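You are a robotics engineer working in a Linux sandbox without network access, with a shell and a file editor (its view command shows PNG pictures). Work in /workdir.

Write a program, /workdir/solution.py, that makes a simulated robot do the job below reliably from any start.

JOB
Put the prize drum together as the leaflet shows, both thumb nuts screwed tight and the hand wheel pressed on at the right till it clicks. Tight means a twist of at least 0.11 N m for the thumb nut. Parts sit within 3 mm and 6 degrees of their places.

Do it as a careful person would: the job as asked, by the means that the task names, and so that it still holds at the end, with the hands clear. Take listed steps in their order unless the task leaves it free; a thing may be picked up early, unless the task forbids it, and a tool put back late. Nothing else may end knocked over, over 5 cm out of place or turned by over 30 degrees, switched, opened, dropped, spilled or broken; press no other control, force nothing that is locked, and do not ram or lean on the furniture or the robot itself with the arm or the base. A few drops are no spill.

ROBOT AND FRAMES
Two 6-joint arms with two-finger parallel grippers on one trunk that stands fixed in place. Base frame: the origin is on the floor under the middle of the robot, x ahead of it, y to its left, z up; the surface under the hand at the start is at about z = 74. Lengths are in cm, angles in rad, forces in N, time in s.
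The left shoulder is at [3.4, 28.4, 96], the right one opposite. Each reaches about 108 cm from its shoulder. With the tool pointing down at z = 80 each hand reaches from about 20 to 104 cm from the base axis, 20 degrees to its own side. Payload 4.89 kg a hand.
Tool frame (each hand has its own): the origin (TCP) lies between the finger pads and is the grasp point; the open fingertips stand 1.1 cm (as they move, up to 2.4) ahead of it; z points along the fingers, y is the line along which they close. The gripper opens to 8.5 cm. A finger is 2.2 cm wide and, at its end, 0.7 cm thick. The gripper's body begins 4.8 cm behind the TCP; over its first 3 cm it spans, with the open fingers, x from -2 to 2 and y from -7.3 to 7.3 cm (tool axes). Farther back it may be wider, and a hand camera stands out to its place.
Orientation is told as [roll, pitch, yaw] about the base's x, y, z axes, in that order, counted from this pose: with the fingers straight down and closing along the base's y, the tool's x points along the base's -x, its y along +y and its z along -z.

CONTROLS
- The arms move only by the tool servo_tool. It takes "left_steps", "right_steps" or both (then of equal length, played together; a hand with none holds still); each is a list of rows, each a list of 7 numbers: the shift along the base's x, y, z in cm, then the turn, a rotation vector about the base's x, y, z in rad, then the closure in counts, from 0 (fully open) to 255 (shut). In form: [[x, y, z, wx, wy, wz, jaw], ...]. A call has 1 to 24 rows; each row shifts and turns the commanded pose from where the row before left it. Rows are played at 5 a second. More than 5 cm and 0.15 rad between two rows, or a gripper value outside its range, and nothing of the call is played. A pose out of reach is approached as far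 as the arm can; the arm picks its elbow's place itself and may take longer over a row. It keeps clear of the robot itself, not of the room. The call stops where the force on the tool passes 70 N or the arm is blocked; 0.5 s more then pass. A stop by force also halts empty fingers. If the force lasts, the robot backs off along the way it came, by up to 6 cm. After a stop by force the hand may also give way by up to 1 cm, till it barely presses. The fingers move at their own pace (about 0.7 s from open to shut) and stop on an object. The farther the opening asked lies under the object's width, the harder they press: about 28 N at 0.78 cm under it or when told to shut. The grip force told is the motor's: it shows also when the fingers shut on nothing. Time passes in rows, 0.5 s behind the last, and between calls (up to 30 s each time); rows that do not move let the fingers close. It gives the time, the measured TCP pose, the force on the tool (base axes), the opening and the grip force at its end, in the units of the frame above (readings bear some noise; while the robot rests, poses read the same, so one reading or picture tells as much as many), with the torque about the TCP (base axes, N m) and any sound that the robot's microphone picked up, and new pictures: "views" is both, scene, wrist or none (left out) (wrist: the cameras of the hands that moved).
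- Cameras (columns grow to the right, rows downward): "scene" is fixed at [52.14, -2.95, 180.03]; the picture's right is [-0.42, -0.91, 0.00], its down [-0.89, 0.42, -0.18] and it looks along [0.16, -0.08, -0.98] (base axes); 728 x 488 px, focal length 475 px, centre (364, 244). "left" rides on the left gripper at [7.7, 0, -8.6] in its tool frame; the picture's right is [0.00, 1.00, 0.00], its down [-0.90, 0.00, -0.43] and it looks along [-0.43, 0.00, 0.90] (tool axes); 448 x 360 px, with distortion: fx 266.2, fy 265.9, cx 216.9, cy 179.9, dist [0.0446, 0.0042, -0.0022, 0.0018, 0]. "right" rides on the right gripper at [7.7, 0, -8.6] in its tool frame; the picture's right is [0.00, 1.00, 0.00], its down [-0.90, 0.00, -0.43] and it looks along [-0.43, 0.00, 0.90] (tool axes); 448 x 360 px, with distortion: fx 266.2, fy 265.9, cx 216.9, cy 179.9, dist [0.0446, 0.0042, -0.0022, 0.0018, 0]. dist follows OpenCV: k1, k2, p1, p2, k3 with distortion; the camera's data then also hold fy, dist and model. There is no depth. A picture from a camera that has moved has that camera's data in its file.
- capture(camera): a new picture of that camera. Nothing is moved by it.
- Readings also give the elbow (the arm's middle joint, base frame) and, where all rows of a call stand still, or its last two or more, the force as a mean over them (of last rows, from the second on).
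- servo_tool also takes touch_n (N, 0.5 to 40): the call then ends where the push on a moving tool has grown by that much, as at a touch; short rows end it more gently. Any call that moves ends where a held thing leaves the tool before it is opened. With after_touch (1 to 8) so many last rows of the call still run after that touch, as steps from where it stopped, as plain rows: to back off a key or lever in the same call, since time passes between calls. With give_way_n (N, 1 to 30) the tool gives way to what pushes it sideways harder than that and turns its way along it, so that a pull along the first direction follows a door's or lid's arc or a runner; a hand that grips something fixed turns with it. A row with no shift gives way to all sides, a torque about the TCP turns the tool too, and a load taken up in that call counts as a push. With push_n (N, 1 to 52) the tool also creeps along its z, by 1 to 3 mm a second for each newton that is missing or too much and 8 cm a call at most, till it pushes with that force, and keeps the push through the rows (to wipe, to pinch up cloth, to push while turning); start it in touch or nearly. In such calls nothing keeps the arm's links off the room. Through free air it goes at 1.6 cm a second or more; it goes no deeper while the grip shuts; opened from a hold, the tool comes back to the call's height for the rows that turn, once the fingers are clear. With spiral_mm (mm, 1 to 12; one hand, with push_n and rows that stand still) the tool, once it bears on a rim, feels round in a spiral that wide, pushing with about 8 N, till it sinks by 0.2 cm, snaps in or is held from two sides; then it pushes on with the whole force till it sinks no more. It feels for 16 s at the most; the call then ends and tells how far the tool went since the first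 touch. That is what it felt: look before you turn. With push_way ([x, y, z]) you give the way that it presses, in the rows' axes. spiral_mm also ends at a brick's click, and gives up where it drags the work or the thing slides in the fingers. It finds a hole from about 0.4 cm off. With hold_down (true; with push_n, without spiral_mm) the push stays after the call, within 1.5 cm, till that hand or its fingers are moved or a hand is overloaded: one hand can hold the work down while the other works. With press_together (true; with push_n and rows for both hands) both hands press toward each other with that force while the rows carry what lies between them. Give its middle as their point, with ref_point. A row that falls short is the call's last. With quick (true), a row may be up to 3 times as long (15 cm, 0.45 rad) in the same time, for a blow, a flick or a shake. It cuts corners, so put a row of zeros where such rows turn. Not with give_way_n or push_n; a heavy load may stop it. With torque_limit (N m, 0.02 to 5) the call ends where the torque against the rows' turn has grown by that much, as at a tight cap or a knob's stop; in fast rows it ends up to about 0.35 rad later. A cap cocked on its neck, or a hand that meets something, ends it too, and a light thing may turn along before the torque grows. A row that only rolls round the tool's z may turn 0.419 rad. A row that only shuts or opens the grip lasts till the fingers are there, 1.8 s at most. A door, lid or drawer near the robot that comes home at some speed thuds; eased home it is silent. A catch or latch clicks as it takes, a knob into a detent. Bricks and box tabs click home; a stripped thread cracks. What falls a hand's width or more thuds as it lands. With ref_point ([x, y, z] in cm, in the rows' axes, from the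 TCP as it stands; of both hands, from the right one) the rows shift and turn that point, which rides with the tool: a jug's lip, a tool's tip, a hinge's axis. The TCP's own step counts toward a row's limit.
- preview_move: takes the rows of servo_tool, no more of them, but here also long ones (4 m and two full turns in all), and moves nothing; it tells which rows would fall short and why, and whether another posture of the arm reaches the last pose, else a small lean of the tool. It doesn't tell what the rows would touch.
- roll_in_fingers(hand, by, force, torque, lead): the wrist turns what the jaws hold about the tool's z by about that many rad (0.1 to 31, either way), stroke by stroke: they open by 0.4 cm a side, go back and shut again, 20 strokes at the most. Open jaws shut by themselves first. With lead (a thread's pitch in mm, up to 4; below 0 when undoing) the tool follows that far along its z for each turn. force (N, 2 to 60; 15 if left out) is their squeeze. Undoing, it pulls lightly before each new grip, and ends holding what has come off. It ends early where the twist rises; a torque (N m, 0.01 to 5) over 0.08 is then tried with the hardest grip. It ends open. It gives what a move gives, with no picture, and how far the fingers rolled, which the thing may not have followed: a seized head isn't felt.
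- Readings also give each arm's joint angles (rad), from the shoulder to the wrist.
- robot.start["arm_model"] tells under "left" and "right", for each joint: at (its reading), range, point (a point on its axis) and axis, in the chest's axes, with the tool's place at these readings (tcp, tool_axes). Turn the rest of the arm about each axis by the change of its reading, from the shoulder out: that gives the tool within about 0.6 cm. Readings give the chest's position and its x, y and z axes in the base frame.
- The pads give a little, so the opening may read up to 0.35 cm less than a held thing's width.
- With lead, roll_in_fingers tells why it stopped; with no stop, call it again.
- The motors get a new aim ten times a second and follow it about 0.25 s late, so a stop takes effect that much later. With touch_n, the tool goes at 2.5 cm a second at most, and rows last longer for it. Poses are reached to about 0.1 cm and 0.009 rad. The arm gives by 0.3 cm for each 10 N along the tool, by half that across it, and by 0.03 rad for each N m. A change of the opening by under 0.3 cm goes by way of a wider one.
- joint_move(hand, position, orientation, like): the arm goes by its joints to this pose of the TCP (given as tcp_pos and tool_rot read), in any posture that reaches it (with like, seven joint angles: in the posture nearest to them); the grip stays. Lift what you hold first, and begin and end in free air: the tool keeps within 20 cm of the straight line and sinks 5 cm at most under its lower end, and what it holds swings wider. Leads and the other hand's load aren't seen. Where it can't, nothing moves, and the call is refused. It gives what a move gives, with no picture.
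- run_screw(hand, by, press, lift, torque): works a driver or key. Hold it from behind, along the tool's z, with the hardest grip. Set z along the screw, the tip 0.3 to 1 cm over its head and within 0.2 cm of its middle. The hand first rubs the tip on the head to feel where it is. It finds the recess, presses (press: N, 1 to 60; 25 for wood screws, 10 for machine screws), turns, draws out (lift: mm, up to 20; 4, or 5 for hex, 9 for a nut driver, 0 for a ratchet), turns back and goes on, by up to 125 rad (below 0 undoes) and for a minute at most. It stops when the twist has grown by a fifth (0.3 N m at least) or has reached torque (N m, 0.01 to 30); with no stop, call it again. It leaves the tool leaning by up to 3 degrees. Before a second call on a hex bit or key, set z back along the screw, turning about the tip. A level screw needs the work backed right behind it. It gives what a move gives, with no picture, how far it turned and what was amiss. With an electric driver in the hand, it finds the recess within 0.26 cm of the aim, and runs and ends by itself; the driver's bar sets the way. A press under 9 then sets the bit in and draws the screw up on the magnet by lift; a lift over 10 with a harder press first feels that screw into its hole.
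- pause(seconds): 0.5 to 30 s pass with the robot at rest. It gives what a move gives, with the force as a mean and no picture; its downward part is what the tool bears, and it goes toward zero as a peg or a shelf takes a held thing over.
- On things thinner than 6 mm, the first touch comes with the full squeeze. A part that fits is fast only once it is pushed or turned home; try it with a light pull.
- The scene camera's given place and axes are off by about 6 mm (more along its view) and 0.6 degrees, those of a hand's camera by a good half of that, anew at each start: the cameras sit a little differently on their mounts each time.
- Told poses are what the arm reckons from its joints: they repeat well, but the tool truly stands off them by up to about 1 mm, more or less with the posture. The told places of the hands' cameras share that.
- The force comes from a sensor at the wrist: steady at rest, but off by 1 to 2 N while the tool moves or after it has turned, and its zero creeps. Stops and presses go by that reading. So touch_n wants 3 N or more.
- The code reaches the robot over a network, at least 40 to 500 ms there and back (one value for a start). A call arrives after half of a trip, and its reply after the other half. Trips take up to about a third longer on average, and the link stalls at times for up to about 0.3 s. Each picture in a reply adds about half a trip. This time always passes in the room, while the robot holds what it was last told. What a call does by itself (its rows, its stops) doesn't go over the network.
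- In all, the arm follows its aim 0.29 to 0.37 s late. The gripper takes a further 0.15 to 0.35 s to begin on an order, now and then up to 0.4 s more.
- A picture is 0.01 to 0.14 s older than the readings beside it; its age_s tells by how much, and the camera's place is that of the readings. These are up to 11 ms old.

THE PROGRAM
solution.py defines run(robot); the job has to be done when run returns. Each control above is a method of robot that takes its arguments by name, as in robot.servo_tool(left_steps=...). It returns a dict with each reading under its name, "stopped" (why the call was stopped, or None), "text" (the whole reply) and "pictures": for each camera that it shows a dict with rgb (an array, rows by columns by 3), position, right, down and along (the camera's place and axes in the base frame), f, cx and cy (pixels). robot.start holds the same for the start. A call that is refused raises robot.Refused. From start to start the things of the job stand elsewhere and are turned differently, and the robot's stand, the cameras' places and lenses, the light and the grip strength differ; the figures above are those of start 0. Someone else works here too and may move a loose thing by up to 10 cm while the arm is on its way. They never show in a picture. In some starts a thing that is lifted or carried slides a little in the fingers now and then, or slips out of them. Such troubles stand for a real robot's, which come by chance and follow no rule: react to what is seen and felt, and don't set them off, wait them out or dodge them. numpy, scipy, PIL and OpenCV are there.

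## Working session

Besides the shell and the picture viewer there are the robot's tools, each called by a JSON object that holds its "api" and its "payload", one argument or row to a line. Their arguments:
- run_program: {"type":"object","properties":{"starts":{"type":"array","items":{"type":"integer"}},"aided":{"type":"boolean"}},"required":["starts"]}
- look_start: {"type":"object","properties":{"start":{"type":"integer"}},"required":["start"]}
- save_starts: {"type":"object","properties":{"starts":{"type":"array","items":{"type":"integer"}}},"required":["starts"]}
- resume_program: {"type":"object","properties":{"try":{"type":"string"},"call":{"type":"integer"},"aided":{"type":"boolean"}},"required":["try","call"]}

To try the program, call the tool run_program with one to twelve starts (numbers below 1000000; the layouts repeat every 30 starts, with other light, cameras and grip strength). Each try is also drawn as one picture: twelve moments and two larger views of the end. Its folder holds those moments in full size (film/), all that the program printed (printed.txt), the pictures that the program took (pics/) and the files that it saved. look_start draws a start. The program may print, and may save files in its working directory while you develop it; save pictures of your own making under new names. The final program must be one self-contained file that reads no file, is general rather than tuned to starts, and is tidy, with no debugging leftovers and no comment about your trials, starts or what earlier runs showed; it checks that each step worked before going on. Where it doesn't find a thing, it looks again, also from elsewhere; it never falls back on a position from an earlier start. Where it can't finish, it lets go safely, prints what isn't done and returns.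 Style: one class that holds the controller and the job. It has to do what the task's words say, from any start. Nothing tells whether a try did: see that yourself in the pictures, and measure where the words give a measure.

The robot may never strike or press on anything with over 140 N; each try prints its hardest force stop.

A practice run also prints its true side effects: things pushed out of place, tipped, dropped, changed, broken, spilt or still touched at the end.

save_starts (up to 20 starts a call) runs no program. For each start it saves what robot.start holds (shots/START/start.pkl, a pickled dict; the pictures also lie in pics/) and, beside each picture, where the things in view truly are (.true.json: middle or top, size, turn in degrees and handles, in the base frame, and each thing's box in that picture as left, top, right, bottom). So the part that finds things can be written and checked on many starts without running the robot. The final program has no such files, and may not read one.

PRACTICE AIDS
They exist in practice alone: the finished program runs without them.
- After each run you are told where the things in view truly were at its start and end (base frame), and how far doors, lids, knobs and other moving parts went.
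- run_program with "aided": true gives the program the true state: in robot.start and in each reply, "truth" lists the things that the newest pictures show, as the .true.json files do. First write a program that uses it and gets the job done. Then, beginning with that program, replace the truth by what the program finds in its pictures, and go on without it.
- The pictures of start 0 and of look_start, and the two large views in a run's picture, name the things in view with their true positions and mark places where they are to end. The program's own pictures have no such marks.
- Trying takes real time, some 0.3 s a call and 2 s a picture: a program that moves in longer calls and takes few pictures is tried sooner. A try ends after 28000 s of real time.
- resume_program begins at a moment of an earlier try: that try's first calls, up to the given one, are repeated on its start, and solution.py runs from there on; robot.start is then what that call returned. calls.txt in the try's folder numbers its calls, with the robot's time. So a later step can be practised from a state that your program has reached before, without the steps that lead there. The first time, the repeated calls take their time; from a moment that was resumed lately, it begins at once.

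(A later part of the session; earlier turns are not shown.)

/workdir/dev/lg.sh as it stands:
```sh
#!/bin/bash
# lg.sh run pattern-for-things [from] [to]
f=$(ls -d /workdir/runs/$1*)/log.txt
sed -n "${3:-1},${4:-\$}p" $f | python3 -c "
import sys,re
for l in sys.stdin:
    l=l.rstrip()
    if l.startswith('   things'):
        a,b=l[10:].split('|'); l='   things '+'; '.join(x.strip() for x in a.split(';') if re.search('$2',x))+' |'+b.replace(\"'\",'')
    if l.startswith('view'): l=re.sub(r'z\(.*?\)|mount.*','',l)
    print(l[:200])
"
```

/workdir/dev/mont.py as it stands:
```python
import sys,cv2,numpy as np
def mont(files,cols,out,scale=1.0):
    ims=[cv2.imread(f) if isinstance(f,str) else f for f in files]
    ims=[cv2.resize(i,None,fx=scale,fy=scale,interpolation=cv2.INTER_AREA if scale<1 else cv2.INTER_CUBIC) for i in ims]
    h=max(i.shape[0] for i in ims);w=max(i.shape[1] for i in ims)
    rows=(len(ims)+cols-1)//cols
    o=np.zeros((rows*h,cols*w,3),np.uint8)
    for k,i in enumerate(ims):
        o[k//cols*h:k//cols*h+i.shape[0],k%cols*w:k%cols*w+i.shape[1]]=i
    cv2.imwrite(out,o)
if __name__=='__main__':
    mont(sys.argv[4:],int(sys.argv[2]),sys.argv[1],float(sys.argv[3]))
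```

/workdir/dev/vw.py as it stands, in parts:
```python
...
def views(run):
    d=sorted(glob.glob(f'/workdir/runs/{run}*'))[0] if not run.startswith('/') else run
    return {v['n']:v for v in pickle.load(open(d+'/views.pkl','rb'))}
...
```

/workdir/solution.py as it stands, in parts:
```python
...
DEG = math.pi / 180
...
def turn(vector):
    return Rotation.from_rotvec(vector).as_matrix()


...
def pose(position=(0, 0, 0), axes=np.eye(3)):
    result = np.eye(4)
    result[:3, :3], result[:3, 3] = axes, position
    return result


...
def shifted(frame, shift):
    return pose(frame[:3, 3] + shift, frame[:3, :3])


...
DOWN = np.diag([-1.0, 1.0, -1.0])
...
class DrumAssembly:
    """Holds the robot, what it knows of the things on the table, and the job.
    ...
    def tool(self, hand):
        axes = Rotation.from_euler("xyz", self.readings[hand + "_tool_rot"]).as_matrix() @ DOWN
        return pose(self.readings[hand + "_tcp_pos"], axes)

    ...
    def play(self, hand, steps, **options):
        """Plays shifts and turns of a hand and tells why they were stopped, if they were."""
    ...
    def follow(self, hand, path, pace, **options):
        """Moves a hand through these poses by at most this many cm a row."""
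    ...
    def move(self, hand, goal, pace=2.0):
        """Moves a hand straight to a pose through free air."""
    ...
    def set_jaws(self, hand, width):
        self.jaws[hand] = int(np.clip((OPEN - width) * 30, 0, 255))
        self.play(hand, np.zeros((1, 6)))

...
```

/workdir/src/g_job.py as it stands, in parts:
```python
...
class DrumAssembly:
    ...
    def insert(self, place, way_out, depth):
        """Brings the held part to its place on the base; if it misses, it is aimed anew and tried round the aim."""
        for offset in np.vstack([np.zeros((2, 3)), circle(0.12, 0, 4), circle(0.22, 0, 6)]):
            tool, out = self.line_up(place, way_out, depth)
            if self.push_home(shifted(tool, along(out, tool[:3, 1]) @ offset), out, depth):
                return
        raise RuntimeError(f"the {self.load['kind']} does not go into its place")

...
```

```bash
cd /workdir && for r in 73 75; do echo "#### $r"; grep -n -B14 -A3 'met something' runs/018_start$r/log.txt | cut -c1-220 | grep -v things | head -60; done
```

```text
#### 73
131-  sits nut True
132-    c252 l 5 (64.09 -19.84 89.17) F(-0.1 -0.3 0.0) w 4.32 
133-    c257 l  (63.97 -19.99 89.03) F(0.7 7.5 -1.8) w 4.08 fingers rolled: 12.008; strokes: 5
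134-    c258 l  (63.88 -19.91 88.91) F(0.4 6.5 -1.8) w 4.01 fingers rolled: 6.859; strokes: 4; stopped: the twist at the wrist rose to the torque asked for
135-view 28 left c262 t635 (63.66 -19.96 95.91)z(0.03 0.00 -1.00)y98 
136-   refind base (65.48 -12.77 73.99)z(0.00 -0.00 1.00)y102 moved (-0.10 -0.19 -0.01) (0.0 0.0 0.1) m1.40 s0.78 L181
137-   refind sits (63.92 -20.00 86.09)z(0.00 0.01 1.00)y102 moved (0.05 -0.01 0.05) (0.2 0.5 -0.0) m1.23 s0.90 L53
138-  sits nut True
139-=== mount wheel c262 t635 cpu 52
140-  plan wheel 4.4 right 4.15 (52.13 -48.92 77.07)z(-0.71 -0.00 -0.71)y-180 
141-view 29 right c272 t654 (57.08 -48.93 81.95)z(-0.71 -0.00 -0.71)y-179 mount(7.86 0.17 -8.73)0.84
143-  plan wheel 3.4 right 4.15 (52.16 -48.97 77.15)z(-0.71 -0.00 -0.70)y-180 
144-    c277 r 5 (52.63 -48.98 77.54) F(-0.4 0.0 1.0) w 5.83 stopped in row 18 (right hand): touch
145:!! reach_for c277 the fingers met something on their way to the wheel
146-view 30 scene c286 t674  
148-view 31 right c291 t687 (69.43 -45.09 101.48)z(-0.27 -0.00 -0.96)y180 mount(7.86 0.17 -8.73)0.84
#### 75
152-  sits nut True
153-    c265 r 5 (67.58 -16.74 89.35) F(-0.5 -0.5 0.2) w 4.32 
154-    c270 r  (67.52 -16.83 89.01) F(0.2 -1.8 5.8) w 4.03 fingers rolled: 12.008; strokes: 5
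155-    c271 r  (67.45 -16.84 88.94) F(0.5 -1.9 4.7) w 3.97 fingers rolled: 6.615; strokes: 4; stopped: the twist at the wrist rose to the torque asked for
156-view 32 right c277 t723 (67.37 -16.79 95.94)z(0.00 -0.00 -1.00)y136 
157-   refind base (72.87 -11.82 73.97)z(0.00 0.00 1.00)y66 moved (-0.18 -0.11 -0.03) (-0.0 0.2 -0.1) m1.14 s0.78 L491
158-   refind sits (67.41 -16.84 86.13)z(-0.00 0.01 1.00)y66 moved (0.00 0.05 0.09) (-0.5 0.4 -0.0) m1.35 s0.90 L52
159-  sits nut True
160-=== mount wheel c277 t723 cpu 82
161-  plan wheel 4.9 right 4.15 (60.56 -50.32 77.17)z(-0.84 -0.48 -0.26)y-150 
162-view 33 right c280 t733 (66.44 -46.96 79.01)z(-0.84 -0.48 -0.26)y-150 
164-  plan wheel 4.1 right 4.15 (60.69 -50.23 77.16)z(-0.84 -0.48 -0.26)y-150 
165-    c285 r 5 (62.37 -49.32 77.73) F(-0.7 -1.1 1.5) w 5.83 stopped in row 15 (right hand): touch
166:!! reach_for c285 the fingers met something on their way to the wheel
167-    c286 r  (68.30 -45.97 79.63) F(-0.4 -0.2 0.3) w 5.83 the right wrist leant on something, up to 6 N
168-    c287 r  (68.21 -46.07 79.43) F(-0.1 -0.6 0.1) w 5.83 the right wrist leant on something, up to 8 N
169-view 34 scene c294 t756  
--
180-view 38 left c314 t802 (74.52 21.74 101.48)z(-0.18 -0.19 -0.97)y-135 mount(8.03 0.09 -8.85)0.84
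182-view 39 left c319 t809 (75.36 2.51 102.78)z(-0.07 -0.25 -0.97)y-105 mount(8.03 0.09 -8.85)0.84
183-   refind base (72.99 -11.73 73.94)z(0.00 0.00 1.00)y67 moved (0.09 0.08 -0.01) (-0.0 0.1 0.2) m1.50 s0.94 L213
184-   refind sits (73.29 -2.17 85.21)z(0.39 0.92 0.00)y157 moved (0.53 -0.01 -0.12) (-0.3 0.1 -0.0) m0.03 s0.16 L109
185-     rejected foreseen wheel (74.1 -0.2 85.2) r0 m0.03 s0.16
186-  sits wheel False
187-=== mount wheel c319 t809 cpu 90
188-  plan wheel 5.7 right 4.15 (60.33 -50.12 77.16)z(-0.68 -0.68 -0.26)y-135 
189-view 40 right c328 t828 (65.11 -45.30 78.93)z(-0.68 -0.68 -0.26)y-135 
191-  plan wheel 4.9 right 4.15 (60.52 -50.05 77.14)z(-0.70 -0.67 -0.26)y-136 
192-    c333 r 5 (61.94 -48.77 77.67) F(-1.4 -2.2 4.7) w 5.83 stopped in row 15 (right hand): touch
193:!! reach_for c333 the fingers met something on their way to the wheel
194-view 41 scene c342 t852  
195-     rejected foreseen tray (63.0 15.6 74.0) r0 m0.19 s0.52
196-     rejected foreseen base (72.9 -10.6 74.0) r0 m0.56 s0.68
```

```bash
cd /workdir && grep -c 'push .* False' runs/018*/log.txt; grep -h 'caught' runs/018*/log.txt | sort | uniq -c; grep -h -o 'rolled[^;]*' runs/018*/log.txt | head -40; grep '!!' runs/018*/log.txt
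```

```text
runs/018_start70/log.txt:0
runs/018_start72/log.txt:0
runs/018_start73/log.txt:0
runs/018_start74/log.txt:0
runs/018_start75/log.txt:0
runs/018_start76/log.txt:0
runs/018_start77/log.txt:0
runs/018_start79/log.txt:0
rolled: 12.008
rolled: 6.65
rolled: 12.008
rolled: 6.144
rolled: 12.008
rolled: 6.44
rolled: 12.008
rolled: 6.685
rolled: 12.008
rolled: 6.754
rolled: 12.008
rolled: 6.859
rolled: 12.008
rolled: 6.144
rolled: 12.008
rolled: 6.58
rolled: 12.008
rolled: 6.597
rolled: 12.008
rolled: 6.615
rolled: 12.008
rolled: 6.405
rolled: 12.008
rolled: 6.318
rolled: 12.008
rolled: 6.737
rolled: 12.008
rolled: 5.864
rolled: 12.008
rolled: 6.685
rolled: 12.008
rolled: 6.859
runs/018_start72/log.txt:!! reach_for c39 the fingers missed the dish
runs/018_start72/log.txt:!! call c103 the dish is no longer between the fingers
runs/018_start72/log.txt:!! approach c195 the post lies where no hand can take it
runs/018_start73/log.txt:!! reach_for c277 the fingers met something on their way to the wheel
runs/018_start75/log.txt:!! reach_for c285 the fingers met something on their way to the wheel
runs/018_start75/log.txt:!! reach_for c333 the fingers met something on their way to the wheel
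```

```bash
cd /workdir && dev/lg.sh 018_start75 'wheel|leaf|tray|rack' 160 240; ls runs/018_start75 runs/018_start75/film; sed -n '283,290p' runs/018_start75/calls.txt | cut -c1-200
```

```text
=== mount wheel c277 t723 cpu 82
  plan wheel 4.9 right 4.15 (60.56 -50.32 77.17)z(-0.84 -0.48 -0.26)y-150
view 33 right c280 t733 (66.44 -46.96 79.01)y-150
   things wheel(59.8 -50.7 76.9) r0 y-0 m1.28 s0.95 | missing [leaflet]
  plan wheel 4.1 right 4.15 (60.69 -50.23 77.16)z(-0.84 -0.48 -0.26)y-150
    c285 r 5 (62.37 -49.32 77.73) F(-0.7 -1.1 1.5) w 5.83 stopped in row 15 (right hand): touch
!! reach_for c285 the fingers met something on their way to the wheel
    c286 r  (68.30 -45.97 79.63) F(-0.4 -0.2 0.3) w 5.83 the right wrist leant on something, up to 6 N
    c287 r  (68.21 -46.07 79.43) F(-0.1 -0.6 0.1) w 5.83 the right wrist leant on something, up to 8 N
view 34 scene c294 t756
     rejected foreseen tray (62.3 14.3 74.0) r0 m0.21 s0.54
     rejected foreseen base (72.9 -10.7 74.0) r0 m0.54 s0.70
     rejected foreseen rack (67.6 11.3 74.0) r0 m0.35 s0.71
   things leaflet(95.7 -10.7 74.0) r0 y-90 m0.91 s0.79; tray(66.5 -45.3 73.9) r0 y-86 m1.81 s1.00; wheel(59.8 -49.8 76.9) r0 y-0 m1.45 s0.86 | missing [tray, base, rack]
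view 35 right c297 t768 (74.47 -13.42 101.52)y135
   things  | missing [tray, rack]
view 36 right c300 t775 (68.19 -46.95 101.45)y135
   things tray(66.4 -46.4 73.9) r0 y-87 m1.88 s1.00; wheel(59.6 -50.8 76.9) r0 y-0 m1.52 s0.73 | missing [tray, rack]
view 37 right c305 t784 (74.43 -13.44 101.45)y135
   things  | missing [tray, rack]
view 38 left c314 t802 (74.52 21.74 101.48)y-135 
   things tray(62.9 16.7 73.9) r0 y-82 m1.84 s1.00; rack(65.7 11.6 74.8) r0 y8 m1.21 s0.72 | missing []
view 39 left c319 t809 (75.36 2.51 102.78)y-105 
   refind base (72.99 -11.73 73.94)z(0.00 0.00 1.00)y67 moved (0.09 0.08 -0.01) (-0.0 0.1 0.2) m1.50 s0.94 L213
   refind sits (73.29 -2.17 85.21)z(0.39 0.92 0.00)y157 moved (0.53 -0.01 -0.12) (-0.3 0.1 -0.0) m0.03 s0.16 L109
     rejected foreseen wheel (74.1 -0.2 85.2) r0 m0.03 s0.16
  sits wheel False
=== mount wheel c319 t809 cpu 90
  plan wheel 5.7 right 4.15 (60.33 -50.12 77.16)z(-0.68 -0.68 -0.26)y-135
view 40 right c328 t828 (65.11 -45.30 78.93)y-135
   things wheel(59.8 -50.7 76.9) r0 y-1 m1.27 s0.92 | missing []
  plan wheel 4.9 right 4.15 (60.52 -50.05 77.14)z(-0.70 -0.67 -0.26)y-136
    c333 r 5 (61.94 -48.77 77.67) F(-1.4 -2.2 4.7) w 5.83 stopped in row 15 (right hand): touch
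!! reach_for c333 the fingers met something on their way to the wheel
view 41 scene c342 t852
     rejected foreseen tray (63.0 15.6 74.0) r0 m0.19 s0.52
     rejected foreseen base (72.9 -10.6 74.0) r0 m0.56 s0.68
     rejected foreseen rack (66.6 13.7 74.0) r0 m0.36 s0.71
   things leaflet(95.7 -10.7 74.0) r0 y-90 m0.91 s0.77; tray(66.5 -45.3 73.9) r0 y-86 m1.81 s1.00; wheel(59.8 -49.8 76.9) r0 y-0 m1.46 s0.84 | missing [tray, base, rack]
view 42 right c347 t866 (74.62 -13.35 101.55)y135
   things  | missing [tray, rack]
view 43 right c352 t875 (68.14 -46.97 101.47)y135
   things tray(66.4 -46.4 73.9) r0 y-87 m1.89 s1.00; wheel(59.6 -50.8 76.9) r0 y-0 m1.51 s0.75 | missing [tray, rack]
view 44 right c357 t884 (74.52 -13.38 101.55)y135
   things  | missing [tray, rack]
view 45 left c365 t900 (74.51 21.80 101.48)y-135
   things tray(62.9 16.8 73.9) r0 y-82 m1.85 s1.00; rack(65.6 11.6 74.8) r0 y8 m1.21 s0.73 | missing []
view 46 left c370 t908 (75.43 2.55 102.79)y-105
   refind base (72.99 -11.78 73.93)z(0.00 0.00 1.00)y67 moved (0.10 0.03 -0.01) (-0.0 0.0 0.2) m1.49 s0.95 L212
   refind sits (73.29 -2.20 85.21)z(0.39 0.92 -0.01)y157 moved (0.54 -0.01 -0.12) (0.2 0.2 -0.0) m0.03 s0.17 L108
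     rejected foreseen wheel (74.1 -0.3 85.2) r0 m0.03 s0.17
  sits wheel False
=== mount wheel c370 t908 cpu 98
  plan wheel 5.9 right 4.15 (60.47 -51.03 77.40)z(-0.84 0.22 -0.50)y165
view 47 right c375 t922 (66.33 -52.60 80.91)y165
   things wheel(59.9 -50.8 76.9) r0 y-2 m1.43 s0.94 | missing []
  plan wheel 5.1 right 4.15 (60.68 -51.06 77.45)z(-0.83 0.26 -0.50)y163
    c380 r 5 (60.76 -51.06 77.54) F(1.1 0.1 -0.2) w 5.83
view 48 right c391 t953 (74.95 3.16 87.11)y51
   refind load (74.31 0.56 86.33)z(0.40 0.92 -0.00)y156 moved (-0.02 -0.01 0.05) (-0.6 -0.1 0.1) m1.22 s0.92 L298
   refind base (72.86 -11.56 73.97)z(0.00 -0.00 1.00)y67 moved (-0.12 0.22 -0.03) (0.0 0.1 -0.1) m0.83 s0.73 L294
    c395 r 5 (74.64 1.08 86.10) F(0.3 0.0 -0.6) w 4.12
    c396 r 5 (74.17 -0.11 86.12) F(1.8 2.8 2.3) w 4.12 heard: snap
    c397 r 5 (74.09 -0.25 86.12) F(1.5 3.3 2.1) w 4.12
  push wheel True (74.33 0.48 86.06)z(0.20 -0.62 -0.75)y51 err (-0.24 -0.73 0.06)
view 49 right c404 t980 (72.67 4.24 91.33)y51
   refind base (72.72 -11.83 73.94)z(0.00 0.00 1.00)y66 moved (-0.14 -0.26 -0.06) (-0.0 0.2 -0.2) m0.98 s0.61 L411
   refind sits (73.54 -2.52 85.27)z(0.40 0.92 -0.00)y157 moved (0.02 0.04 -0.17) (-0.1 0.2 -0.0) m1.38 s0.88 L215
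  sits wheel True
view 50 right c408 t992 (77.50 -10.86 94.88)y-90
   refind base (72.89 -11.77 73.90)z(-0.00 -0.00 1.00)y67 moved (0.17 0.06 -0.10) (0.2 -0.2 0.3) m1.06 s0.61 L624
   refind sits (77.77 -13.70 76.10)z(0.00 -0.00 1.00)y67 moved (0.16 -0.05 -0.01) (0.1 0.2 0.0) m1.29 s0.98 L56
  sits dish True
end cpu 99
runs/018_start75:
calls.txt
film
film.png
log.txt
pics
printed.txt
solution.py
views.pkl

runs/018_start75/film:
00_0s.png
01_30s.png
02_81s.png
03_144s.png
04_191s.png
05_240s.png
06_303s.png
07_377s.png
08_503s.png
09_753s.png
10_852s.png
11_1001s.png
283 737.0 s servo_tool
284 738.1 s servo_tool
285 741.9 s servo_tool
286 743.6 s servo_tool
287 744.7 s servo_tool
288 745.8 s servo_tool
289 747.5 s servo_tool
290 753.0 s servo_tool
```

```bash
cd /workdir && python dev/vw.py 018_start75 33,34,40 1.3
```

```text
(no output)
```

View /workdir/v/m.png

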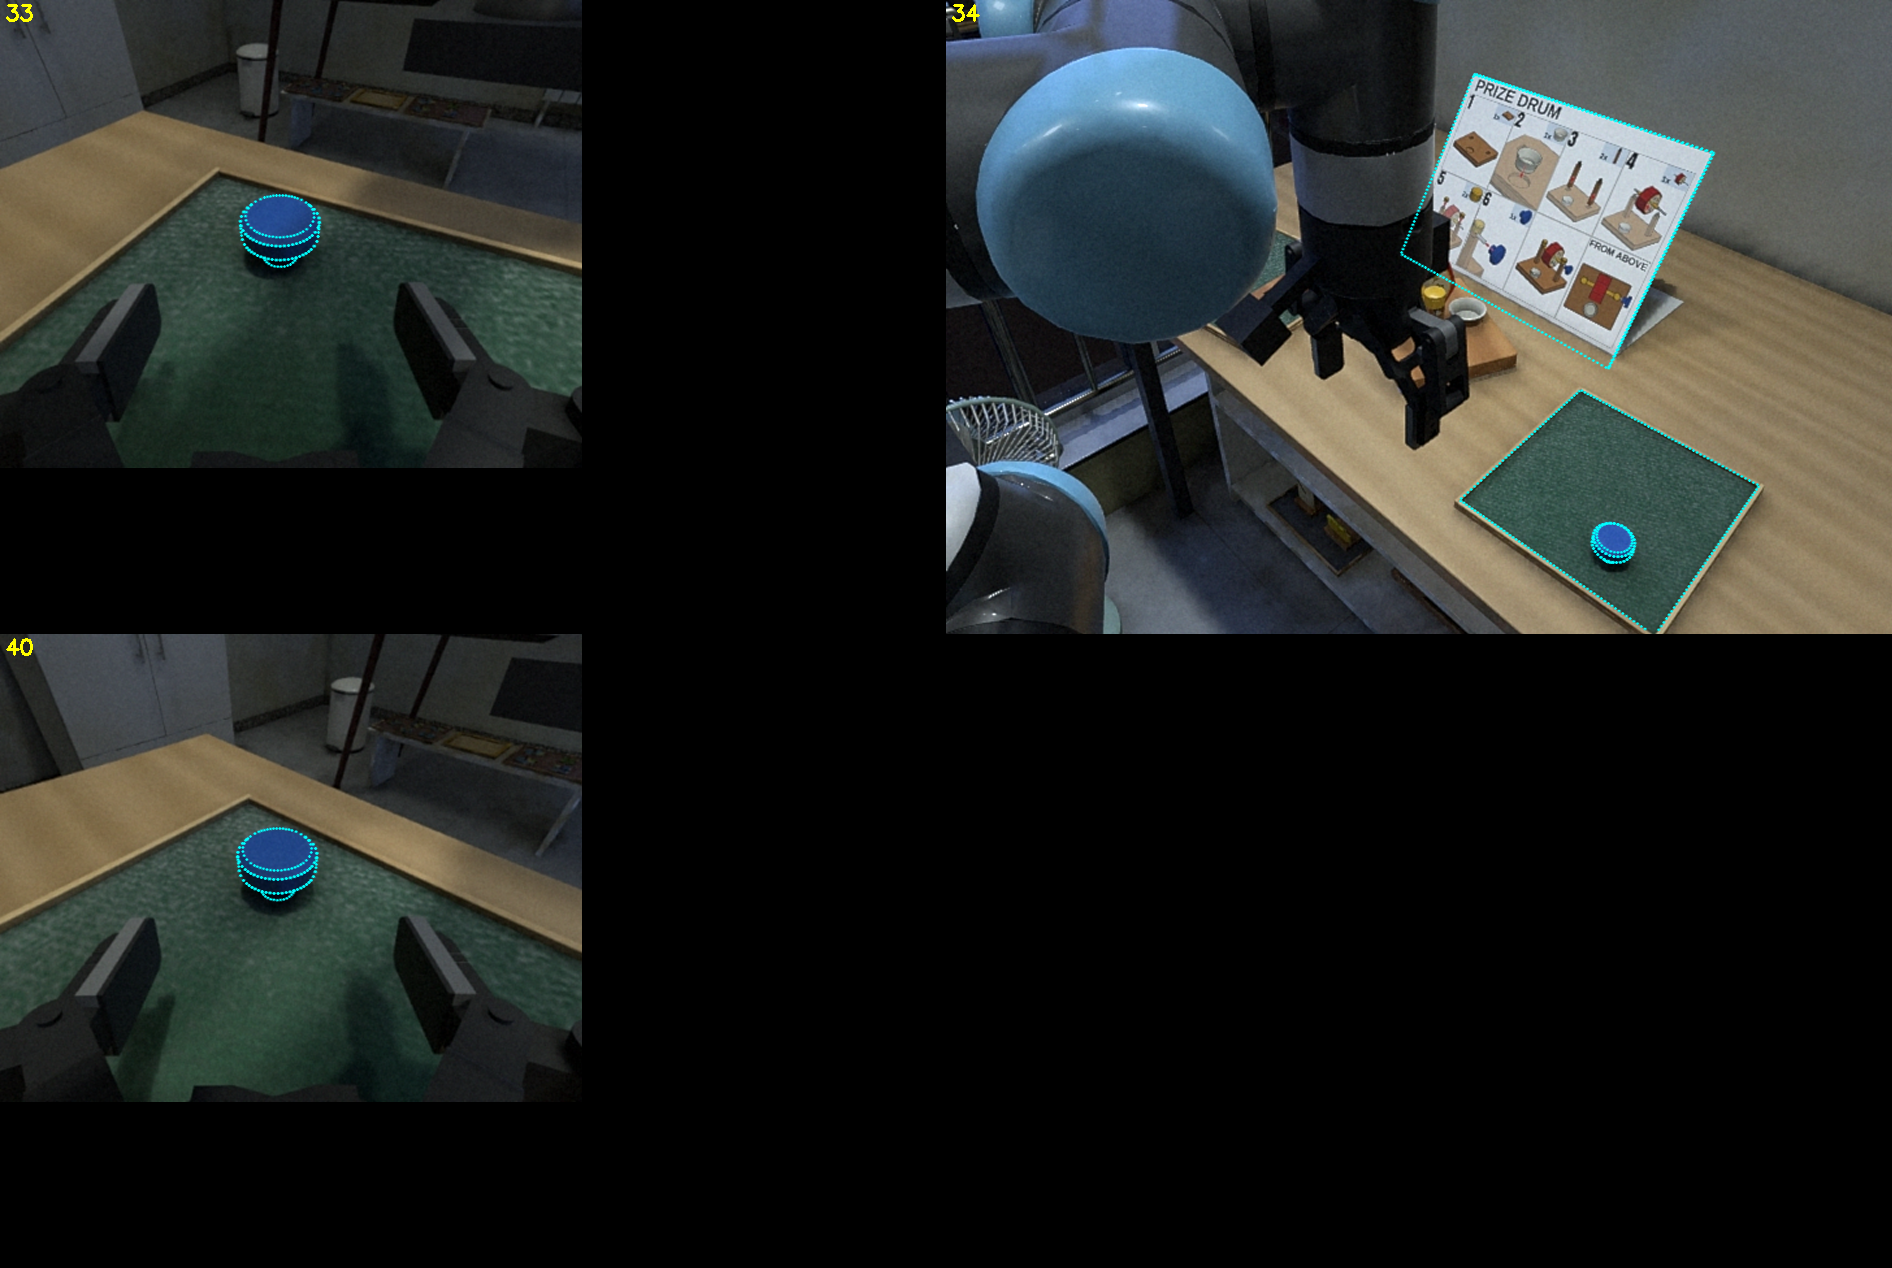

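View /workdir/runs/018_start75/film.png

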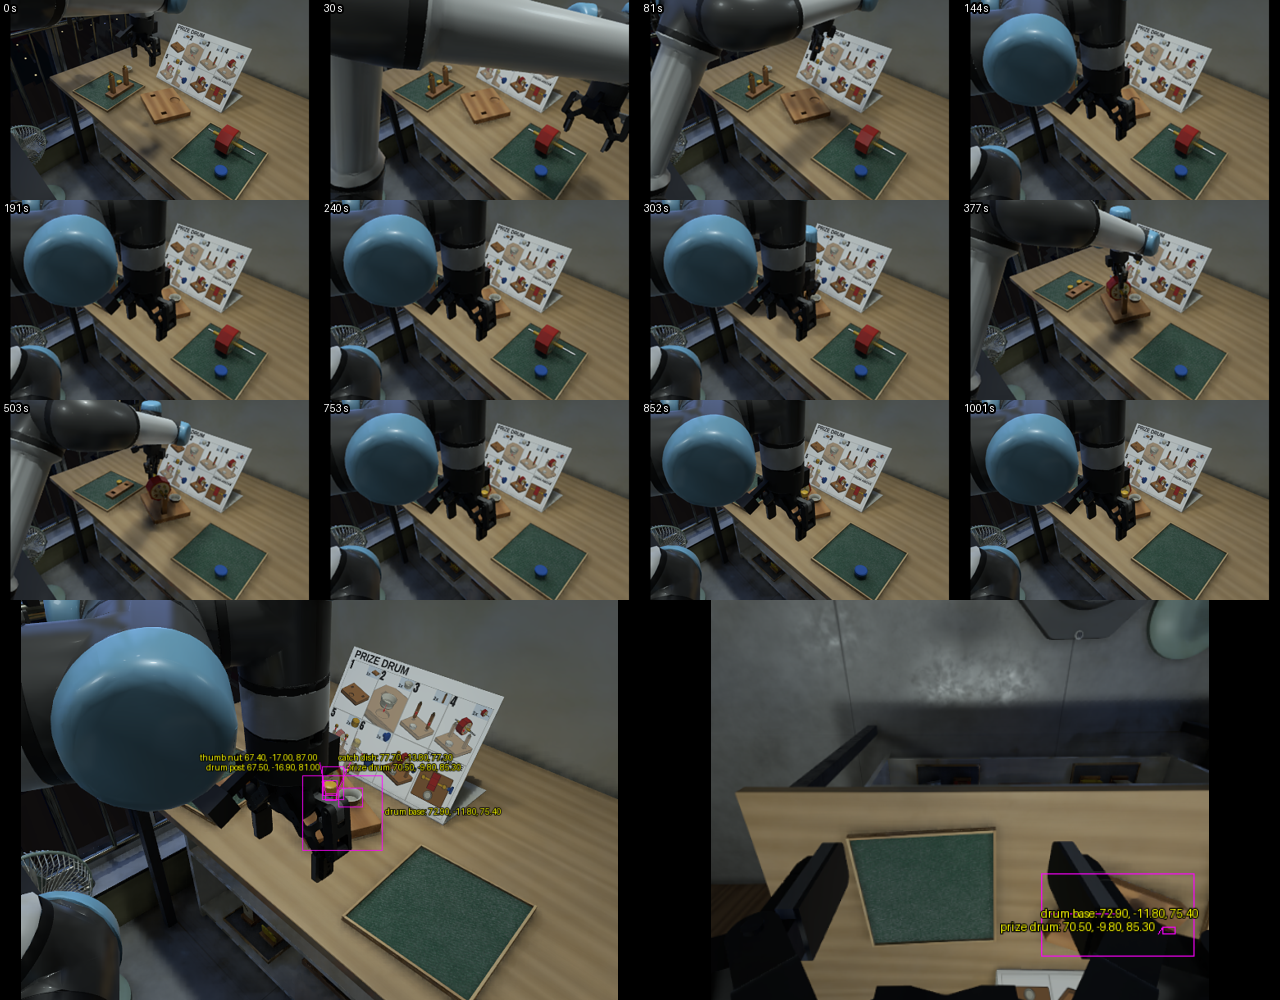

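```bash
cd /workdir && cp solution.py dev/sol_018.py && cat > /tmp/probe.py <<'EOF'
import numpy as np
from scipy.spatial.transform import Rotation
np.set_printoptions(suppress=True,precision=2,linewidth=200)
def run(robot):
    r=robot.start
    R=Rotation.from_euler('xyz',r['right_tool_rot']).as_matrix()@np.diag([-1.,1,-1])
    print(r['right_tcp_pos'],R[:,2],r['right_joint angles'],r['right_gripper_width'])
    jaw=int((8.5-5.75)*30)
    z=R[:,2]
    for k in range(18):
        r=robot.servo_tool(right_steps=[[*(0.4*z),0,0,0,jaw],[0,0,0,0,0,0,jaw],[0,0,0,0,0,0,jaw]])
        F=np.array(r['right_contact_force']);T=np.array(r['right_ft_torque'])
        ex=[l[:100] for l in r['text'].split('\n') if not l.startswith(('t:','left_','right_','chest'))]
        print(k,np.array(r['right_tcp_pos']),F,T,'arm(tool)',R.T@np.cross(F,T)/max(F@F,1e-3)*100,np.array(r['right_joint angles']),ex)
        if np.linalg.norm(F)>12: break
    robot.capture(camera='scene'); robot.capture(camera='right')
EOF
cp /tmp/probe.py solution.py; sed -n '328,334p' runs/018_start75/calls.txt; sed -n '270,278p' runs/018_start73/calls.txt; grep -n 'tray' runs/018_start73/log.txt | head -3 | cut -c1-400
```

```text
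328 828.2 s servo_tool
329 830.4 s servo_tool
330 831.5 s servo_tool
331 832.7 s servo_tool
332 833.8 s servo_tool
333 837.6 s servo_tool
334 839.3 s servo_tool
270 651.6 s servo_tool
271 652.6 s servo_tool
272 653.8 s servo_tool
273 655.8 s servo_tool
274 656.7 s servo_tool
275 657.6 s servo_tool
276 658.6 s servo_tool
277 663.0 s servo_tool
278 664.6 s servo_tool
6:   things leaflet(99.5 -10.5 74.0) r0 y-96 m1.20 s0.68; tray(69.8 16.8 74.1) r0 y-95 m1.90 s1.00; tray(67.1 -45.1 74.0) r0 y-87 m1.79 s0.96; base(67.5 -11.7 74.0) r0 y102 m1.31 s0.98; rack(71.3 11.1 74.8) r0 y175 m1.20 s0.99; post(75.7 10.6 80.8) r0 y174 m0.42 s0.89; drum(71.6 -44.5 79.6) r90 y3 m1.04 s0.72; dish(62.6 26.3 75.9) r0 y-0 m1.62 s1.00; wheel(53.1 -47.9 76.1) r0 y0 m1.52 s0.69; nut(7
13:   things tray(65.0 -46.1 74.0) r0 y-87 m1.83 s1.00; drum(69.6 -45.4 79.6) r90 y2 m1.35 s0.63; wheel(51.1 -48.9 76.9) r0 y0 m1.54 s0.91 | missing ['post', 'nut']
19:   things tray(67.9 15.8 73.8) r0 y-96 m1.85 s1.00; rack(69.3 10.2 74.8) r0 y-6 m0.97 s0.91; post(73.8 9.7 80.8) r0 y-6 m0.80 s0.80; post(64.8 10.6 80.8) r0 y-4 m0.72 s0.77; dish(60.8 25.2 75.9) r0 y0 m1.75 s1.00; nut(69.7 24.9 75.7) r0 y0 m1.47 s0.72; nut(77.2 22.4 75.7) r0 y-0 m1.41 s0.74 | missing []
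```

{"api": "resume_program", "payload": {
  "try": "018_start75",
  "call": 332
}}

```text
start 75: the program ran to its end; ended at 862 s after 20 calls; force stops 0; side effects: drum tray2 is still touched; picture: runs/019_start75/film.png
truly, at the start (base frame, cm): drum base middle [72.9, -11.8, 75.4], turned 67.0 degrees; drum post middle [61.1, 11.0, 80.9], turned 8.0 degrees; drum post middle [70.0, 12.2, 80.9], turned 8.0 degrees; prize drum middle [71.0, -46.7, 79.6], turned 147.0 degrees; catch dish middle [81.1, 25.5, 75.1], turned 22.0 degrees; thumb nut middle [69.1, 17.0, 75.7], turned -81.0 degrees; thumb nut middle [63.0, 16.1, 75.7], turned 108.0 degrees; hand wheel middle [59.7, -50.8, 76.2], turned -144.0 degrees; drum post tray middle [62.8, 16.8, 75.2], turned -82.0 degrees; prize drum leaflet middle [97.7, -11.6, 87.3], turned -90.0 degrees; drum wheel tray middle [66.5, -46.4, 74.7], turned -87.0 degrees
truly, at the end (base frame, cm): drum base middle [72.9, -11.8, 75.4], turned 67.0 degrees; drum post middle [67.5, -16.8, 80.9], turned -113.0 degrees; drum post middle [72.9, -4.3, 80.9], turned -113.0 degrees; prize drum middle [70.6, -9.5, 85.3], turned -23.0 degrees; catch dish middle [77.7, -13.8, 77.3], turned -2.0 degrees; thumb nut middle [67.5, -16.8, 87.0], turned -81.0 degrees; thumb nut middle [72.9, -4.3, 87.0], turned 106.0 degrees; hand wheel middle [59.1, -51.6, 76.2], turned -143.0 degrees; drum wheel tray middle [65.8, -47.2, 74.7], turned -86.0 degrees
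ut the tool's z of: [3.316, -2.793]"]
6 [ 63.5  -47.3   78.27] [-0.1 -0.5  0.3] [ 0.02 -0.03 -0.03] arm(tool) [ 2.18 -4.11 -6.32] [-0.04  1.1   0.    1.06  0.95  2.33 -0.26] ["right joints allow a turn about the tool's z of: [3.316, -2.793]"]
7 [ 63.26 -47.51  78.16] [-0.1 -0.3  0.2] [ 0.   -0.01 -0.01] arm(tool) [ 0.16 -2.98 -2.2 ] [-0.04  1.09  0.    1.07  0.95  2.34 -0.26] ["right joints allow a turn about the tool's z of: [3.316, -2.793]"]
8 [ 62.97 -47.81  78.06] [-0.1  0.  -0.1] [-0.05  0.01  0.01] arm(tool) [-11.09  18.24 -22.24] [-0.04  1.09  0.    1.09  0.97  2.34 -0.26] ["right joints allow a turn about the tool's z of: [3.316, -2.793]"]
9 [ 62.7  -48.07  77.93] [ 0.4 -0.6 -0.3] [-0.03  0.04 -0.08] arm(tool) [ -3.32  -1.93 -11.28] [-0.04  1.08  0.    1.1   0.98  2.34 -0.26] ["right joints allow a turn about the tool's z of: [3.316, -2.793]"]
10 [ 62.42 -48.37  77.85] [ 0.6 -0.7 -0.2] [-0.02  0.04 -0.11] arm(tool) [ -2.07  -0.9  -12.22] [-0.05  1.07  0.    1.12  0.99  2.35 -0.26] ["right joints allow a turn about the tool's z of: [3.316, -2.793]"]
11 [ 62.08 -48.58  77.75] [ 0.5 -0.7 -0.3] [-0.03  0.05 -0.11] arm(tool) [ -2.95  -2.08 -13.02] [-0.05  1.07  0.    1.14  1.    2.35 -0.27] ["right joints allow a turn about the tool's z of: [3.316, -2.793]"]
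12 [ 61.82 -48.81  77.69] [0.8 0.  1.9] [ 0.16 -0.16 -0.07] arm(tool) [-5.73  1.18 -9.88] [-0.06  1.06  0.    1.16  1.02  2.35 -0.27] ["right joints allow a turn about the tool's z of: [3.316, -2.793]"]
13 [ 61.6  -49.08  77.68] [0.8 0.6 2.9] [ 0.2  -0.22 -0.01] arm(tool) [-5.39 -0.12 -8.06] [-0.06  1.05  0.    1.17  1.03  2.36 -0.28] ["right joints allow a turn about the tool's z of: [3.316, -2.793]"]
14 [ 61.38 -49.36  77.6 ] [3.1 2.6 4.9] [ 0.34 -0.35 -0.05] arm(tool) [-6.24  0.54 -4.51] [-0.07  1.04  0.    1.19  1.06  2.36 -0.29] ["right joints allow a turn about the tool's z of: [3.316, -2.793]"]
15 [ 61.13 -49.58  77.55] [2.3 3.4 7. ] [ 0.48 -0.51  0.04] arm(tool) [-6.04 -0.3  -6.16] [-0.07  1.03  0.    1.21  1.08  2.36 -0.3 ] ["right joints allow a turn about the tool's z of: [3.316, -2.793]"]
16 [ 60.88 -49.82  77.49] [4.5 3.7 8.3] [ 0.63 -0.62 -0.07] arm(tool) [-6.65  0.61 -5.65] [-0.07  1.02  0.    1.23  1.09  2.36 -0.3 ] ["right joints allow a turn about the tool's z of: [3.316, -2.793]"]
17 [ 60.62 -50.1   77.44] [3.4 3.2 8.9] [ 0.65 -0.66  0.03] arm(tool) [-6.23 -0.02 -6.79] [-0.08  1.02  0.    1.24  1.11  2.37 -0.31] ["right joints allow a turn about the tool's z of: [3.316, -2.793]"]
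```

```bash
cd /workdir && cat src/[a-g]_*.py > solution.py && cat >> solution.py <<'EOF'
np.set_printoptions(suppress=True,precision=2,linewidth=200)
def run(robot):
    s=DrumAssembly(robot); h="right"
    s.move(h,shifted(s.tool(h),12*Z)); s.set_jaws(h,3.0)
    for lean,roll in ((90,0),(82,0),(75,0),(68,0),(60,0),(52,0),(75,30),(75,-30),(75,60),(60,90),(75,90)):
        R=turn(Z*175*DEG)@turn(Y*-lean*DEG)@DOWN
        if R[0,2]>0: R=turn(Z*175*DEG)@turn(Y*lean*DEG)@DOWN
        R=R@turn(Z*roll*DEG)
        s.move(h,pose((56,-67,88),R)); s.move(h,pose((56,-67,83),R))
        s.play(h,np.zeros((3,6))); F0=np.array(s.readings[h+"_contact_force"]);T0=np.array(s.readings[h+"_ft_torque"])
        st=s.follow(h,[pose((56,-67,74),R)],0.12,touch_n=8)
        s.play(h,np.zeros((3,6)))
        t=s.tool(h); F=np.array(s.readings[h+"_contact_force"])-F0;T=np.array(s.readings[h+"_ft_torque"])-T0
        r=np.cross(F,T)/max(F@F,1e-3)*100; r=r+F*(74-t[2,3]-r[2])/F[2]
        print(lean,roll,"x",t[:3,0],"h %.2f"%(t[2,3]-74),F,"contact",t[:3,:3].T@r,st and st[:30])
        s.move(h,shifted(s.tool(h),8*Z))
EOF
```

```text
(no output)
```

{"api": "resume_program", "payload": {
  "try": "018_start75",
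  "call": 332
}}

```text
start 75: the program crashed; ended at 847 s after 7 calls; force stops 0; side effects: none; picture: runs/020_start75/film.png
truly, at the start (base frame, cm): drum base middle [72.9, -11.8, 75.4], turned 67.0 degrees; drum post middle [61.1, 11.0, 80.9], turned 8.0 degrees; drum post middle [70.0, 12.2, 80.9], turned 8.0 degrees; prize drum middle [71.0, -46.7, 79.6], turned 147.0 degrees; catch dish middle [81.1, 25.5, 75.1], turned 22.0 degrees; thumb nut middle [69.1, 17.0, 75.7], turned -81.0 degrees; thumb nut middle [63.0, 16.1, 75.7], turned 108.0 degrees; hand wheel middle [59.7, -50.8, 76.2], turned -144.0 degrees; drum post tray middle [62.8, 16.8, 75.2], turned -82.0 degrees; prize drum leaflet middle [97.7, -11.6, 87.3], turned -90.0 degrees; drum wheel tray middle [66.5, -46.4, 74.7], turned -87.0 degrees
truly, at the end (base frame, cm): drum base middle [72.9, -11.8, 75.4], turned 67.0 degrees; drum post middle [67.5, -16.8, 80.9], turned -113.0 degrees; drum post middle [72.9, -4.3, 80.9], turned -113.0 degrees; prize drum middle [70.6, -9.5, 85.3], turned -23.0 degrees; catch dish middle [77.7, -13.8, 77.3], turned -2.0 degrees; thumb nut middle [67.5, -16.8, 87.0], turned -81.0 degrees; thumb nut middle [72.9, -4.3, 87.0], turned 106.0 degrees; hand wheel middle [59.7, -50.8, 76.2], turned -144.0 degrees; drum wheel tray middle [66.5, -46.4, 74.7], turned -87.0 degrees
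Traceback (most recent call last):
  File "solution.py", line 1450, in run
    s.move(h,pose((56,-67,88),R)); s.move(h,pose((56,-67,83),R))
    ~~~~~~^^^^^^^^^^^^^^^^^^^^^^^
  File "solution.py", line 888, in move
    raise RuntimeError(f"the {hand} hand fell short of its aim")
RuntimeError: the right hand fell short of its aim
```

```bash
cd /workdir && cat src/[a-g]_*.py > solution.py && cat >> solution.py <<'EOF'
np.set_printoptions(suppress=True,precision=2,linewidth=200)
def run(robot):
    s=DrumAssembly(robot); h="right"
    s.move(h,shifted(s.tool(h),12*Z)); s.set_jaws(h,3.0)
    for lean,roll in ((88,0),(82,0),(75,0),(68,0),(60,0),(52,0),(75,30),(75,-30),(75,60),(60,90),(75,90)):
      try:
        R=turn(Y*-lean*DEG)@DOWN
        if R[2,0]<0: R=turn(Y*lean*DEG)@DOWN
        R=R@turn(Z*roll*DEG)
        R=turn(Z*(175*DEG-math.atan2(R[1,2],R[0,2])))@R
        P=np.array([48,-67,0.])
        s.move(h,pose(P+88*Z,R)); s.move(h,pose(P+84*Z,R))
        s.play(h,np.zeros((3,6))); F0=np.array(s.readings[h+"_contact_force"]);T0=np.array(s.readings[h+"_ft_torque"])
        st=s.follow(h,[pose(P+74*Z,R)],0.12,touch_n=8)
        s.play(h,np.zeros((3,6)))
        t=s.tool(h); F=np.array(s.readings[h+"_contact_force"])-F0;T=np.array(s.readings[h+"_ft_torque"])-T0
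        r=np.cross(F,T)/max(F@F,1e-3)*100; r=r+F*(74-t[2,3]-r[2])/F[2]
        print(lean,roll,"x",t[:3,0],"z",t[:3,2],"h %.2f"%(t[2,3]-74),F,"contact",t[:3,:3].T@r,st and st[:30], "lean" in s.readings["text"])
        s.move(h,shifted(s.tool(h),8*Z))
      except RuntimeError as e: print(lean,roll,e,s.tool(h)[:3,2:].T,s.readings["text"][-200:])
EOF
```

```text
(no output)
```

{"api": "resume_program", "payload": {
  "try": "018_start75",
  "call": 332
}}

```text
start 75: the program ran to its end; ended at 1153 s after 149 calls; force stops 0; side effects: none; picture: runs/021_start75/film.png
truly, at the start (base frame, cm): drum base middle [72.9, -11.8, 75.4], turned 67.0 degrees; drum post middle [61.1, 11.0, 80.9], turned 8.0 degrees; drum post middle [70.0, 12.2, 80.9], turned 8.0 degrees; prize drum middle [71.0, -46.7, 79.6], turned 147.0 degrees; catch dish middle [81.1, 25.5, 75.1], turned 22.0 degrees; thumb nut middle [69.1, 17.0, 75.7], turned -81.0 degrees; thumb nut middle [63.0, 16.1, 75.7], turned 108.0 degrees; hand wheel middle [59.7, -50.8, 76.2], turned -144.0 degrees; drum post tray middle [62.8, 16.8, 75.2], turned -82.0 degrees; prize drum leaflet middle [97.7, -11.6, 87.3], turned -90.0 degrees; drum wheel tray middle [66.5, -46.4, 74.7], turned -87.0 degrees
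truly, at the end (base frame, cm): drum base middle [72.9, -11.8, 75.4], turned 67.0 degrees; drum post middle [72.9, -4.3, 80.9], turned -113.0 degrees; hand wheel middle [59.7, -50.8, 76.2], turned -144.0 degrees; drum wheel tray middle [66.5, -46.4, 74.7], turned -87.0 degrees
88 0 x [-0.04  0.01  1.  ] z [-1.    0.09 -0.04] h 4.99 [ 1.2  0.1 -0.8] contact [ -6.19   2.13 -32.96] stopped in row 22 (right hand) False
82 0 x [-0.15  0.01  0.99] z [-0.98  0.09 -0.15] h 3.97 [1.2 1.2 2.6] contact [-5.29 -1.33 -8.3 ] stopped in row 7 (right hand): False
75 0 x [-0.26  0.02  0.96] z [-0.96  0.09 -0.27] h 2.88 [-1.9 -2.   3.2] contact [ -6.62   4.43 -13.2 ] stopped in row 16 (right hand) False
68 0 x [-0.37  0.02  0.93] z [-0.92  0.08 -0.38] h 1.82 [-0.1  0.1  1.3] contact [-4.3   1.17 -5.75] stopped in row 24 (right hand) False
60 0 x [-0.5   0.04  0.86] z [-0.86  0.07 -0.51] h 2.13 [0.5 0.6 2.3] contact [-5.84 -2.36 -5.74] stopped in row 22 (right hand) False
52 0 x [-0.61  0.05  0.79] z [-0.79  0.07 -0.61] h 2.29 [-0.3  0.1  0.9] contact [-7.16 -0.06 -5.53] stopped in row 20 (right hand) False
75 30 x [-0.19  0.52  0.83] z [-0.96  0.08 -0.27] h 2.93 [-0.9 -1.7  0.4] contact [-8.31 -4.95 -6.02] stopped in row 15 (right hand) False
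75 -30 x [-0.27 -0.48  0.83] z [-0.96  0.08 -0.26] h 2.99 [-0.4  0.7  4.7] contact [-5.26 -2.49 -9.91] stopped in row 15 (right hand) False
75 60 x [-0.06  0.87  0.48] z [-0.96  0.08 -0.27] h 4.14 [-1.5 -0.5  1.9] contact [-1.8   7.01 -9.54] stopped in row 4 (right hand): False
60 90 x [ 0.09  1.   -0.  ] z [-0.86  0.07 -0.5 ] h 2.93 [ 2.1 -0.9  2.9] contact [5.9  1.06 3.95] stopped in row 15 (right hand) False
75 90 x [0.09 1.   0.  ] z [-0.96  0.08 -0.27] h 4.45 [ 2.3 -2.3  4.6] contact [ 2.11  5.71 -3.91] stopped in row 5 (right hand): False
```

```bash
cd /workdir && python - <<'EOF'
import sys; sys.path.insert(0,'dev')
from vw import *
V=views('018_start73')
for n in (1,2,3,4,29,31):
    v=V[n]; print(n,v['name'])
    for t in v['truth'] or []:
        if 'wheel' in t['name']: print('  ',{k:t[k] for k in t if k not in('box',)})
EOF
dev/lg.sh 018_start73 'wheel|tray' 139 190;  python dev/vw.py 018_start73 29,31 1.6
```

```text
1 left
   {'name': 'hand wheel', 'centre': [51.1, -49.0, 75.4], 'size': [4.2, 4.2, 2.9], 'yaw': -44.0, 'tilt': 0, 'foot_top_z': [74.0, 76.9]}
2 right
   {'name': 'hand wheel', 'centre': [51.1, -49.0, 75.4], 'size': [4.2, 4.2, 2.9], 'yaw': -44.0, 'tilt': 0, 'foot_top_z': [74.0, 76.9]}
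3 scene
   {'name': 'hand wheel', 'centre': [51.1, -49.0, 75.4], 'size': [4.2, 4.2, 2.9], 'yaw': -44.0, 'tilt': 0, 'foot_top_z': [74.0, 76.9]}
4 right
   {'name': 'hand wheel', 'centre': [51.1, -49.0, 75.4], 'size': [4.2, 4.2, 2.9], 'yaw': -44.0, 'tilt': 0, 'foot_top_z': [74.0, 76.9]}
   {'name': 'drum wheel tray', 'centre': [65.1, -46.0, 74.7], 'size': [25.0, 26.0, 1.4], 'yaw': -87.0, 'tilt': 0, 'foot_top_z': [74.0, 75.4]}
29 right
   {'name': 'hand wheel', 'centre': [51.1, -49.0, 75.4], 'size': [4.2, 4.2, 2.9], 'yaw': -44.0, 'tilt': 0, 'foot_top_z': [74.0, 76.9]}
   {'name': 'drum wheel tray', 'centre': [65.1, -46.0, 74.7], 'size': [25.0, 26.0, 1.4], 'yaw': -87.0, 'tilt': 0, 'foot_top_z': [74.0, 75.4]}
31 right
   {'name': 'hand wheel', 'centre': [51.1, -49.0, 75.4], 'size': [4.2, 4.2, 2.9], 'yaw': -44.0, 'tilt': 0, 'foot_top_z': [74.0, 76.9]}
   {'name': 'drum wheel tray', 'centre': [65.1, -46.1, 74.7], 'size': [25.0, 26.0, 1.4], 'yaw': -87.0, 'tilt': 0, 'foot_top_z': [74.0, 75.4]}
=== mount wheel c262 t635 cpu 52
  plan wheel 4.4 right 4.15 (52.13 -48.92 77.07)z(-0.71 -0.00 -0.71)y-180
view 29 right c272 t654 (57.08 -48.93 81.95)y-179 
   things wheel(51.2 -49.0 76.2) r0 y0 m1.54 s0.79 | missing []
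  plan wheel 3.4 right 4.15 (52.16 -48.97 77.15)z(-0.71 -0.00 -0.70)y-180
    c277 r 5 (52.63 -48.98 77.54) F(-0.4 0.0 1.0) w 5.83 stopped in row 18 (right hand): touch
!! reach_for c277 the fingers met something on their way to the wheel
view 30 scene c286 t674
   things tray(69.8 16.8 74.1) r0 y-95 m1.93 s1.00; tray(67.1 -45.1 74.0) r0 y-87 m1.84 s0.96; wheel(53.1 -47.9 76.1) r0 y0 m1.52 s0.68 | missing []
view 31 right c291 t687 (69.43 -45.09 101.48)y180 
   things tray(65.0 -46.1 74.0) r0 y-87 m1.89 s1.00; wheel(51.3 -48.9 76.9) r0 y-0 m1.48 s0.70 | missing []
view 32 right c296 t695 (69.72 -12.31 101.57)y165 
   things  | missing []
view 33 left c305 t712 (72.02 17.50 101.60)y-165
   things tray(67.9 15.8 73.8) r0 y-96 m1.88 s1.00 | missing []
view 34 left c310 t718 (62.91 -0.98 102.74)y-150
   refind base (65.56 -12.60 73.92)z(-0.00 0.00 1.00)y101 moved (0.08 0.14 -0.04) (0.1 -0.0 -0.4) m1.25 s0.82 L380
   refind sits (60.88 -4.45 85.19)z(-0.19 0.98 0.00)y-169 moved (-0.06 0.01 -0.11) (-0.2 -0.3 -0.0) m0.17 s0.28 L109
     rejected foreseen wheel (60.5 -2.4 85.2) r0 m0.17 s0.28
  sits wheel False
=== mount wheel c310 t718 cpu 60
  plan wheel 3.2 right 4.15 (51.83 -49.42 77.58)z(-0.50 0.50 -0.71)y135
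view 35 right c317 t732 (55.30 -52.92 82.53)y135 
   things wheel(51.1 -49.0 76.2) r0 y0 m1.52 s0.82 | missing []
  plan wheel 3.7 right 4.15 (52.01 -49.86 77.39)z(-0.50 0.50 -0.70)y135
    c322 r 5 (52.14 -49.92 77.50) F(-0.7 0.1 -0.6) w 5.83
view 36 right c333 t760 (59.59 1.65 88.43)y103
   refind load (60.26 -1.60 87.35)z(-0.21 0.98 -0.05)y15 moved (0.02 0.01 -0.12) (-2.9 0.0 0.0) m1.17 s0.98 L273
   refind base (65.51 -12.94 73.94)z(0.00 0.00 1.00)y102 moved (-0.05 -0.34 -0.06) (-0.1 0.1 0.2) m1.05 s0.78 L340
    c337 r 5 (59.89 -0.47 86.59) F(-0.4 1.9 0.5) w 4.2 stopped in row 19 (right hand): touch
    c339 r 5 (59.87 -0.60 86.60) F(-0.7 3.6 2.1) w 4.2 stopped in row 9 (right hand): touch
    c341 r 5 (60.02 -1.72 86.64) F(-0.2 3.3 3.7) w 4.2 heard: snap; stopped in row 22 (right hand): touch
  push wheel True (60.11 -1.54 86.49)z(0.13 -0.66 -0.74)y102 err (0.01 -0.17 0.15)
view 37 right c348 t787 (59.08 2.98 91.90)y102 
   refind base (65.50 -12.91 73.94)z(0.00 0.00 1.00)y102 moved (-0.00 0.04 -0.06) (-0.1 0.1 0.2) m1.07 s0.72 L339
   refind sits (60.69 -4.76 85.35)z(-0.20 0.98 0.01)y-168 moved (0.04 0.13 -0.04) (-0.4 -0.2 -0.6) m1.31 s0.88 L225
  sits wheel True
view 38 right c354 t798 (72.05 -9.15 94.84)y-120 
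   refind base (65.49 -12.78 73.93)z(-0.00 -0.00 1.00)y102 moved (-0.02 0.13 -0.07) (0.3 -0.1 -0.0) m1.01 s0.67 L636
   refind sits (70.59 -11.56 76.16)z(-0.00 -0.00 1.00)y102 moved (0.15 -0.05 0.01) (0.0 0.0 0.0) m1.01 s1.00 L56
  sits dish True
end cpu 62
```

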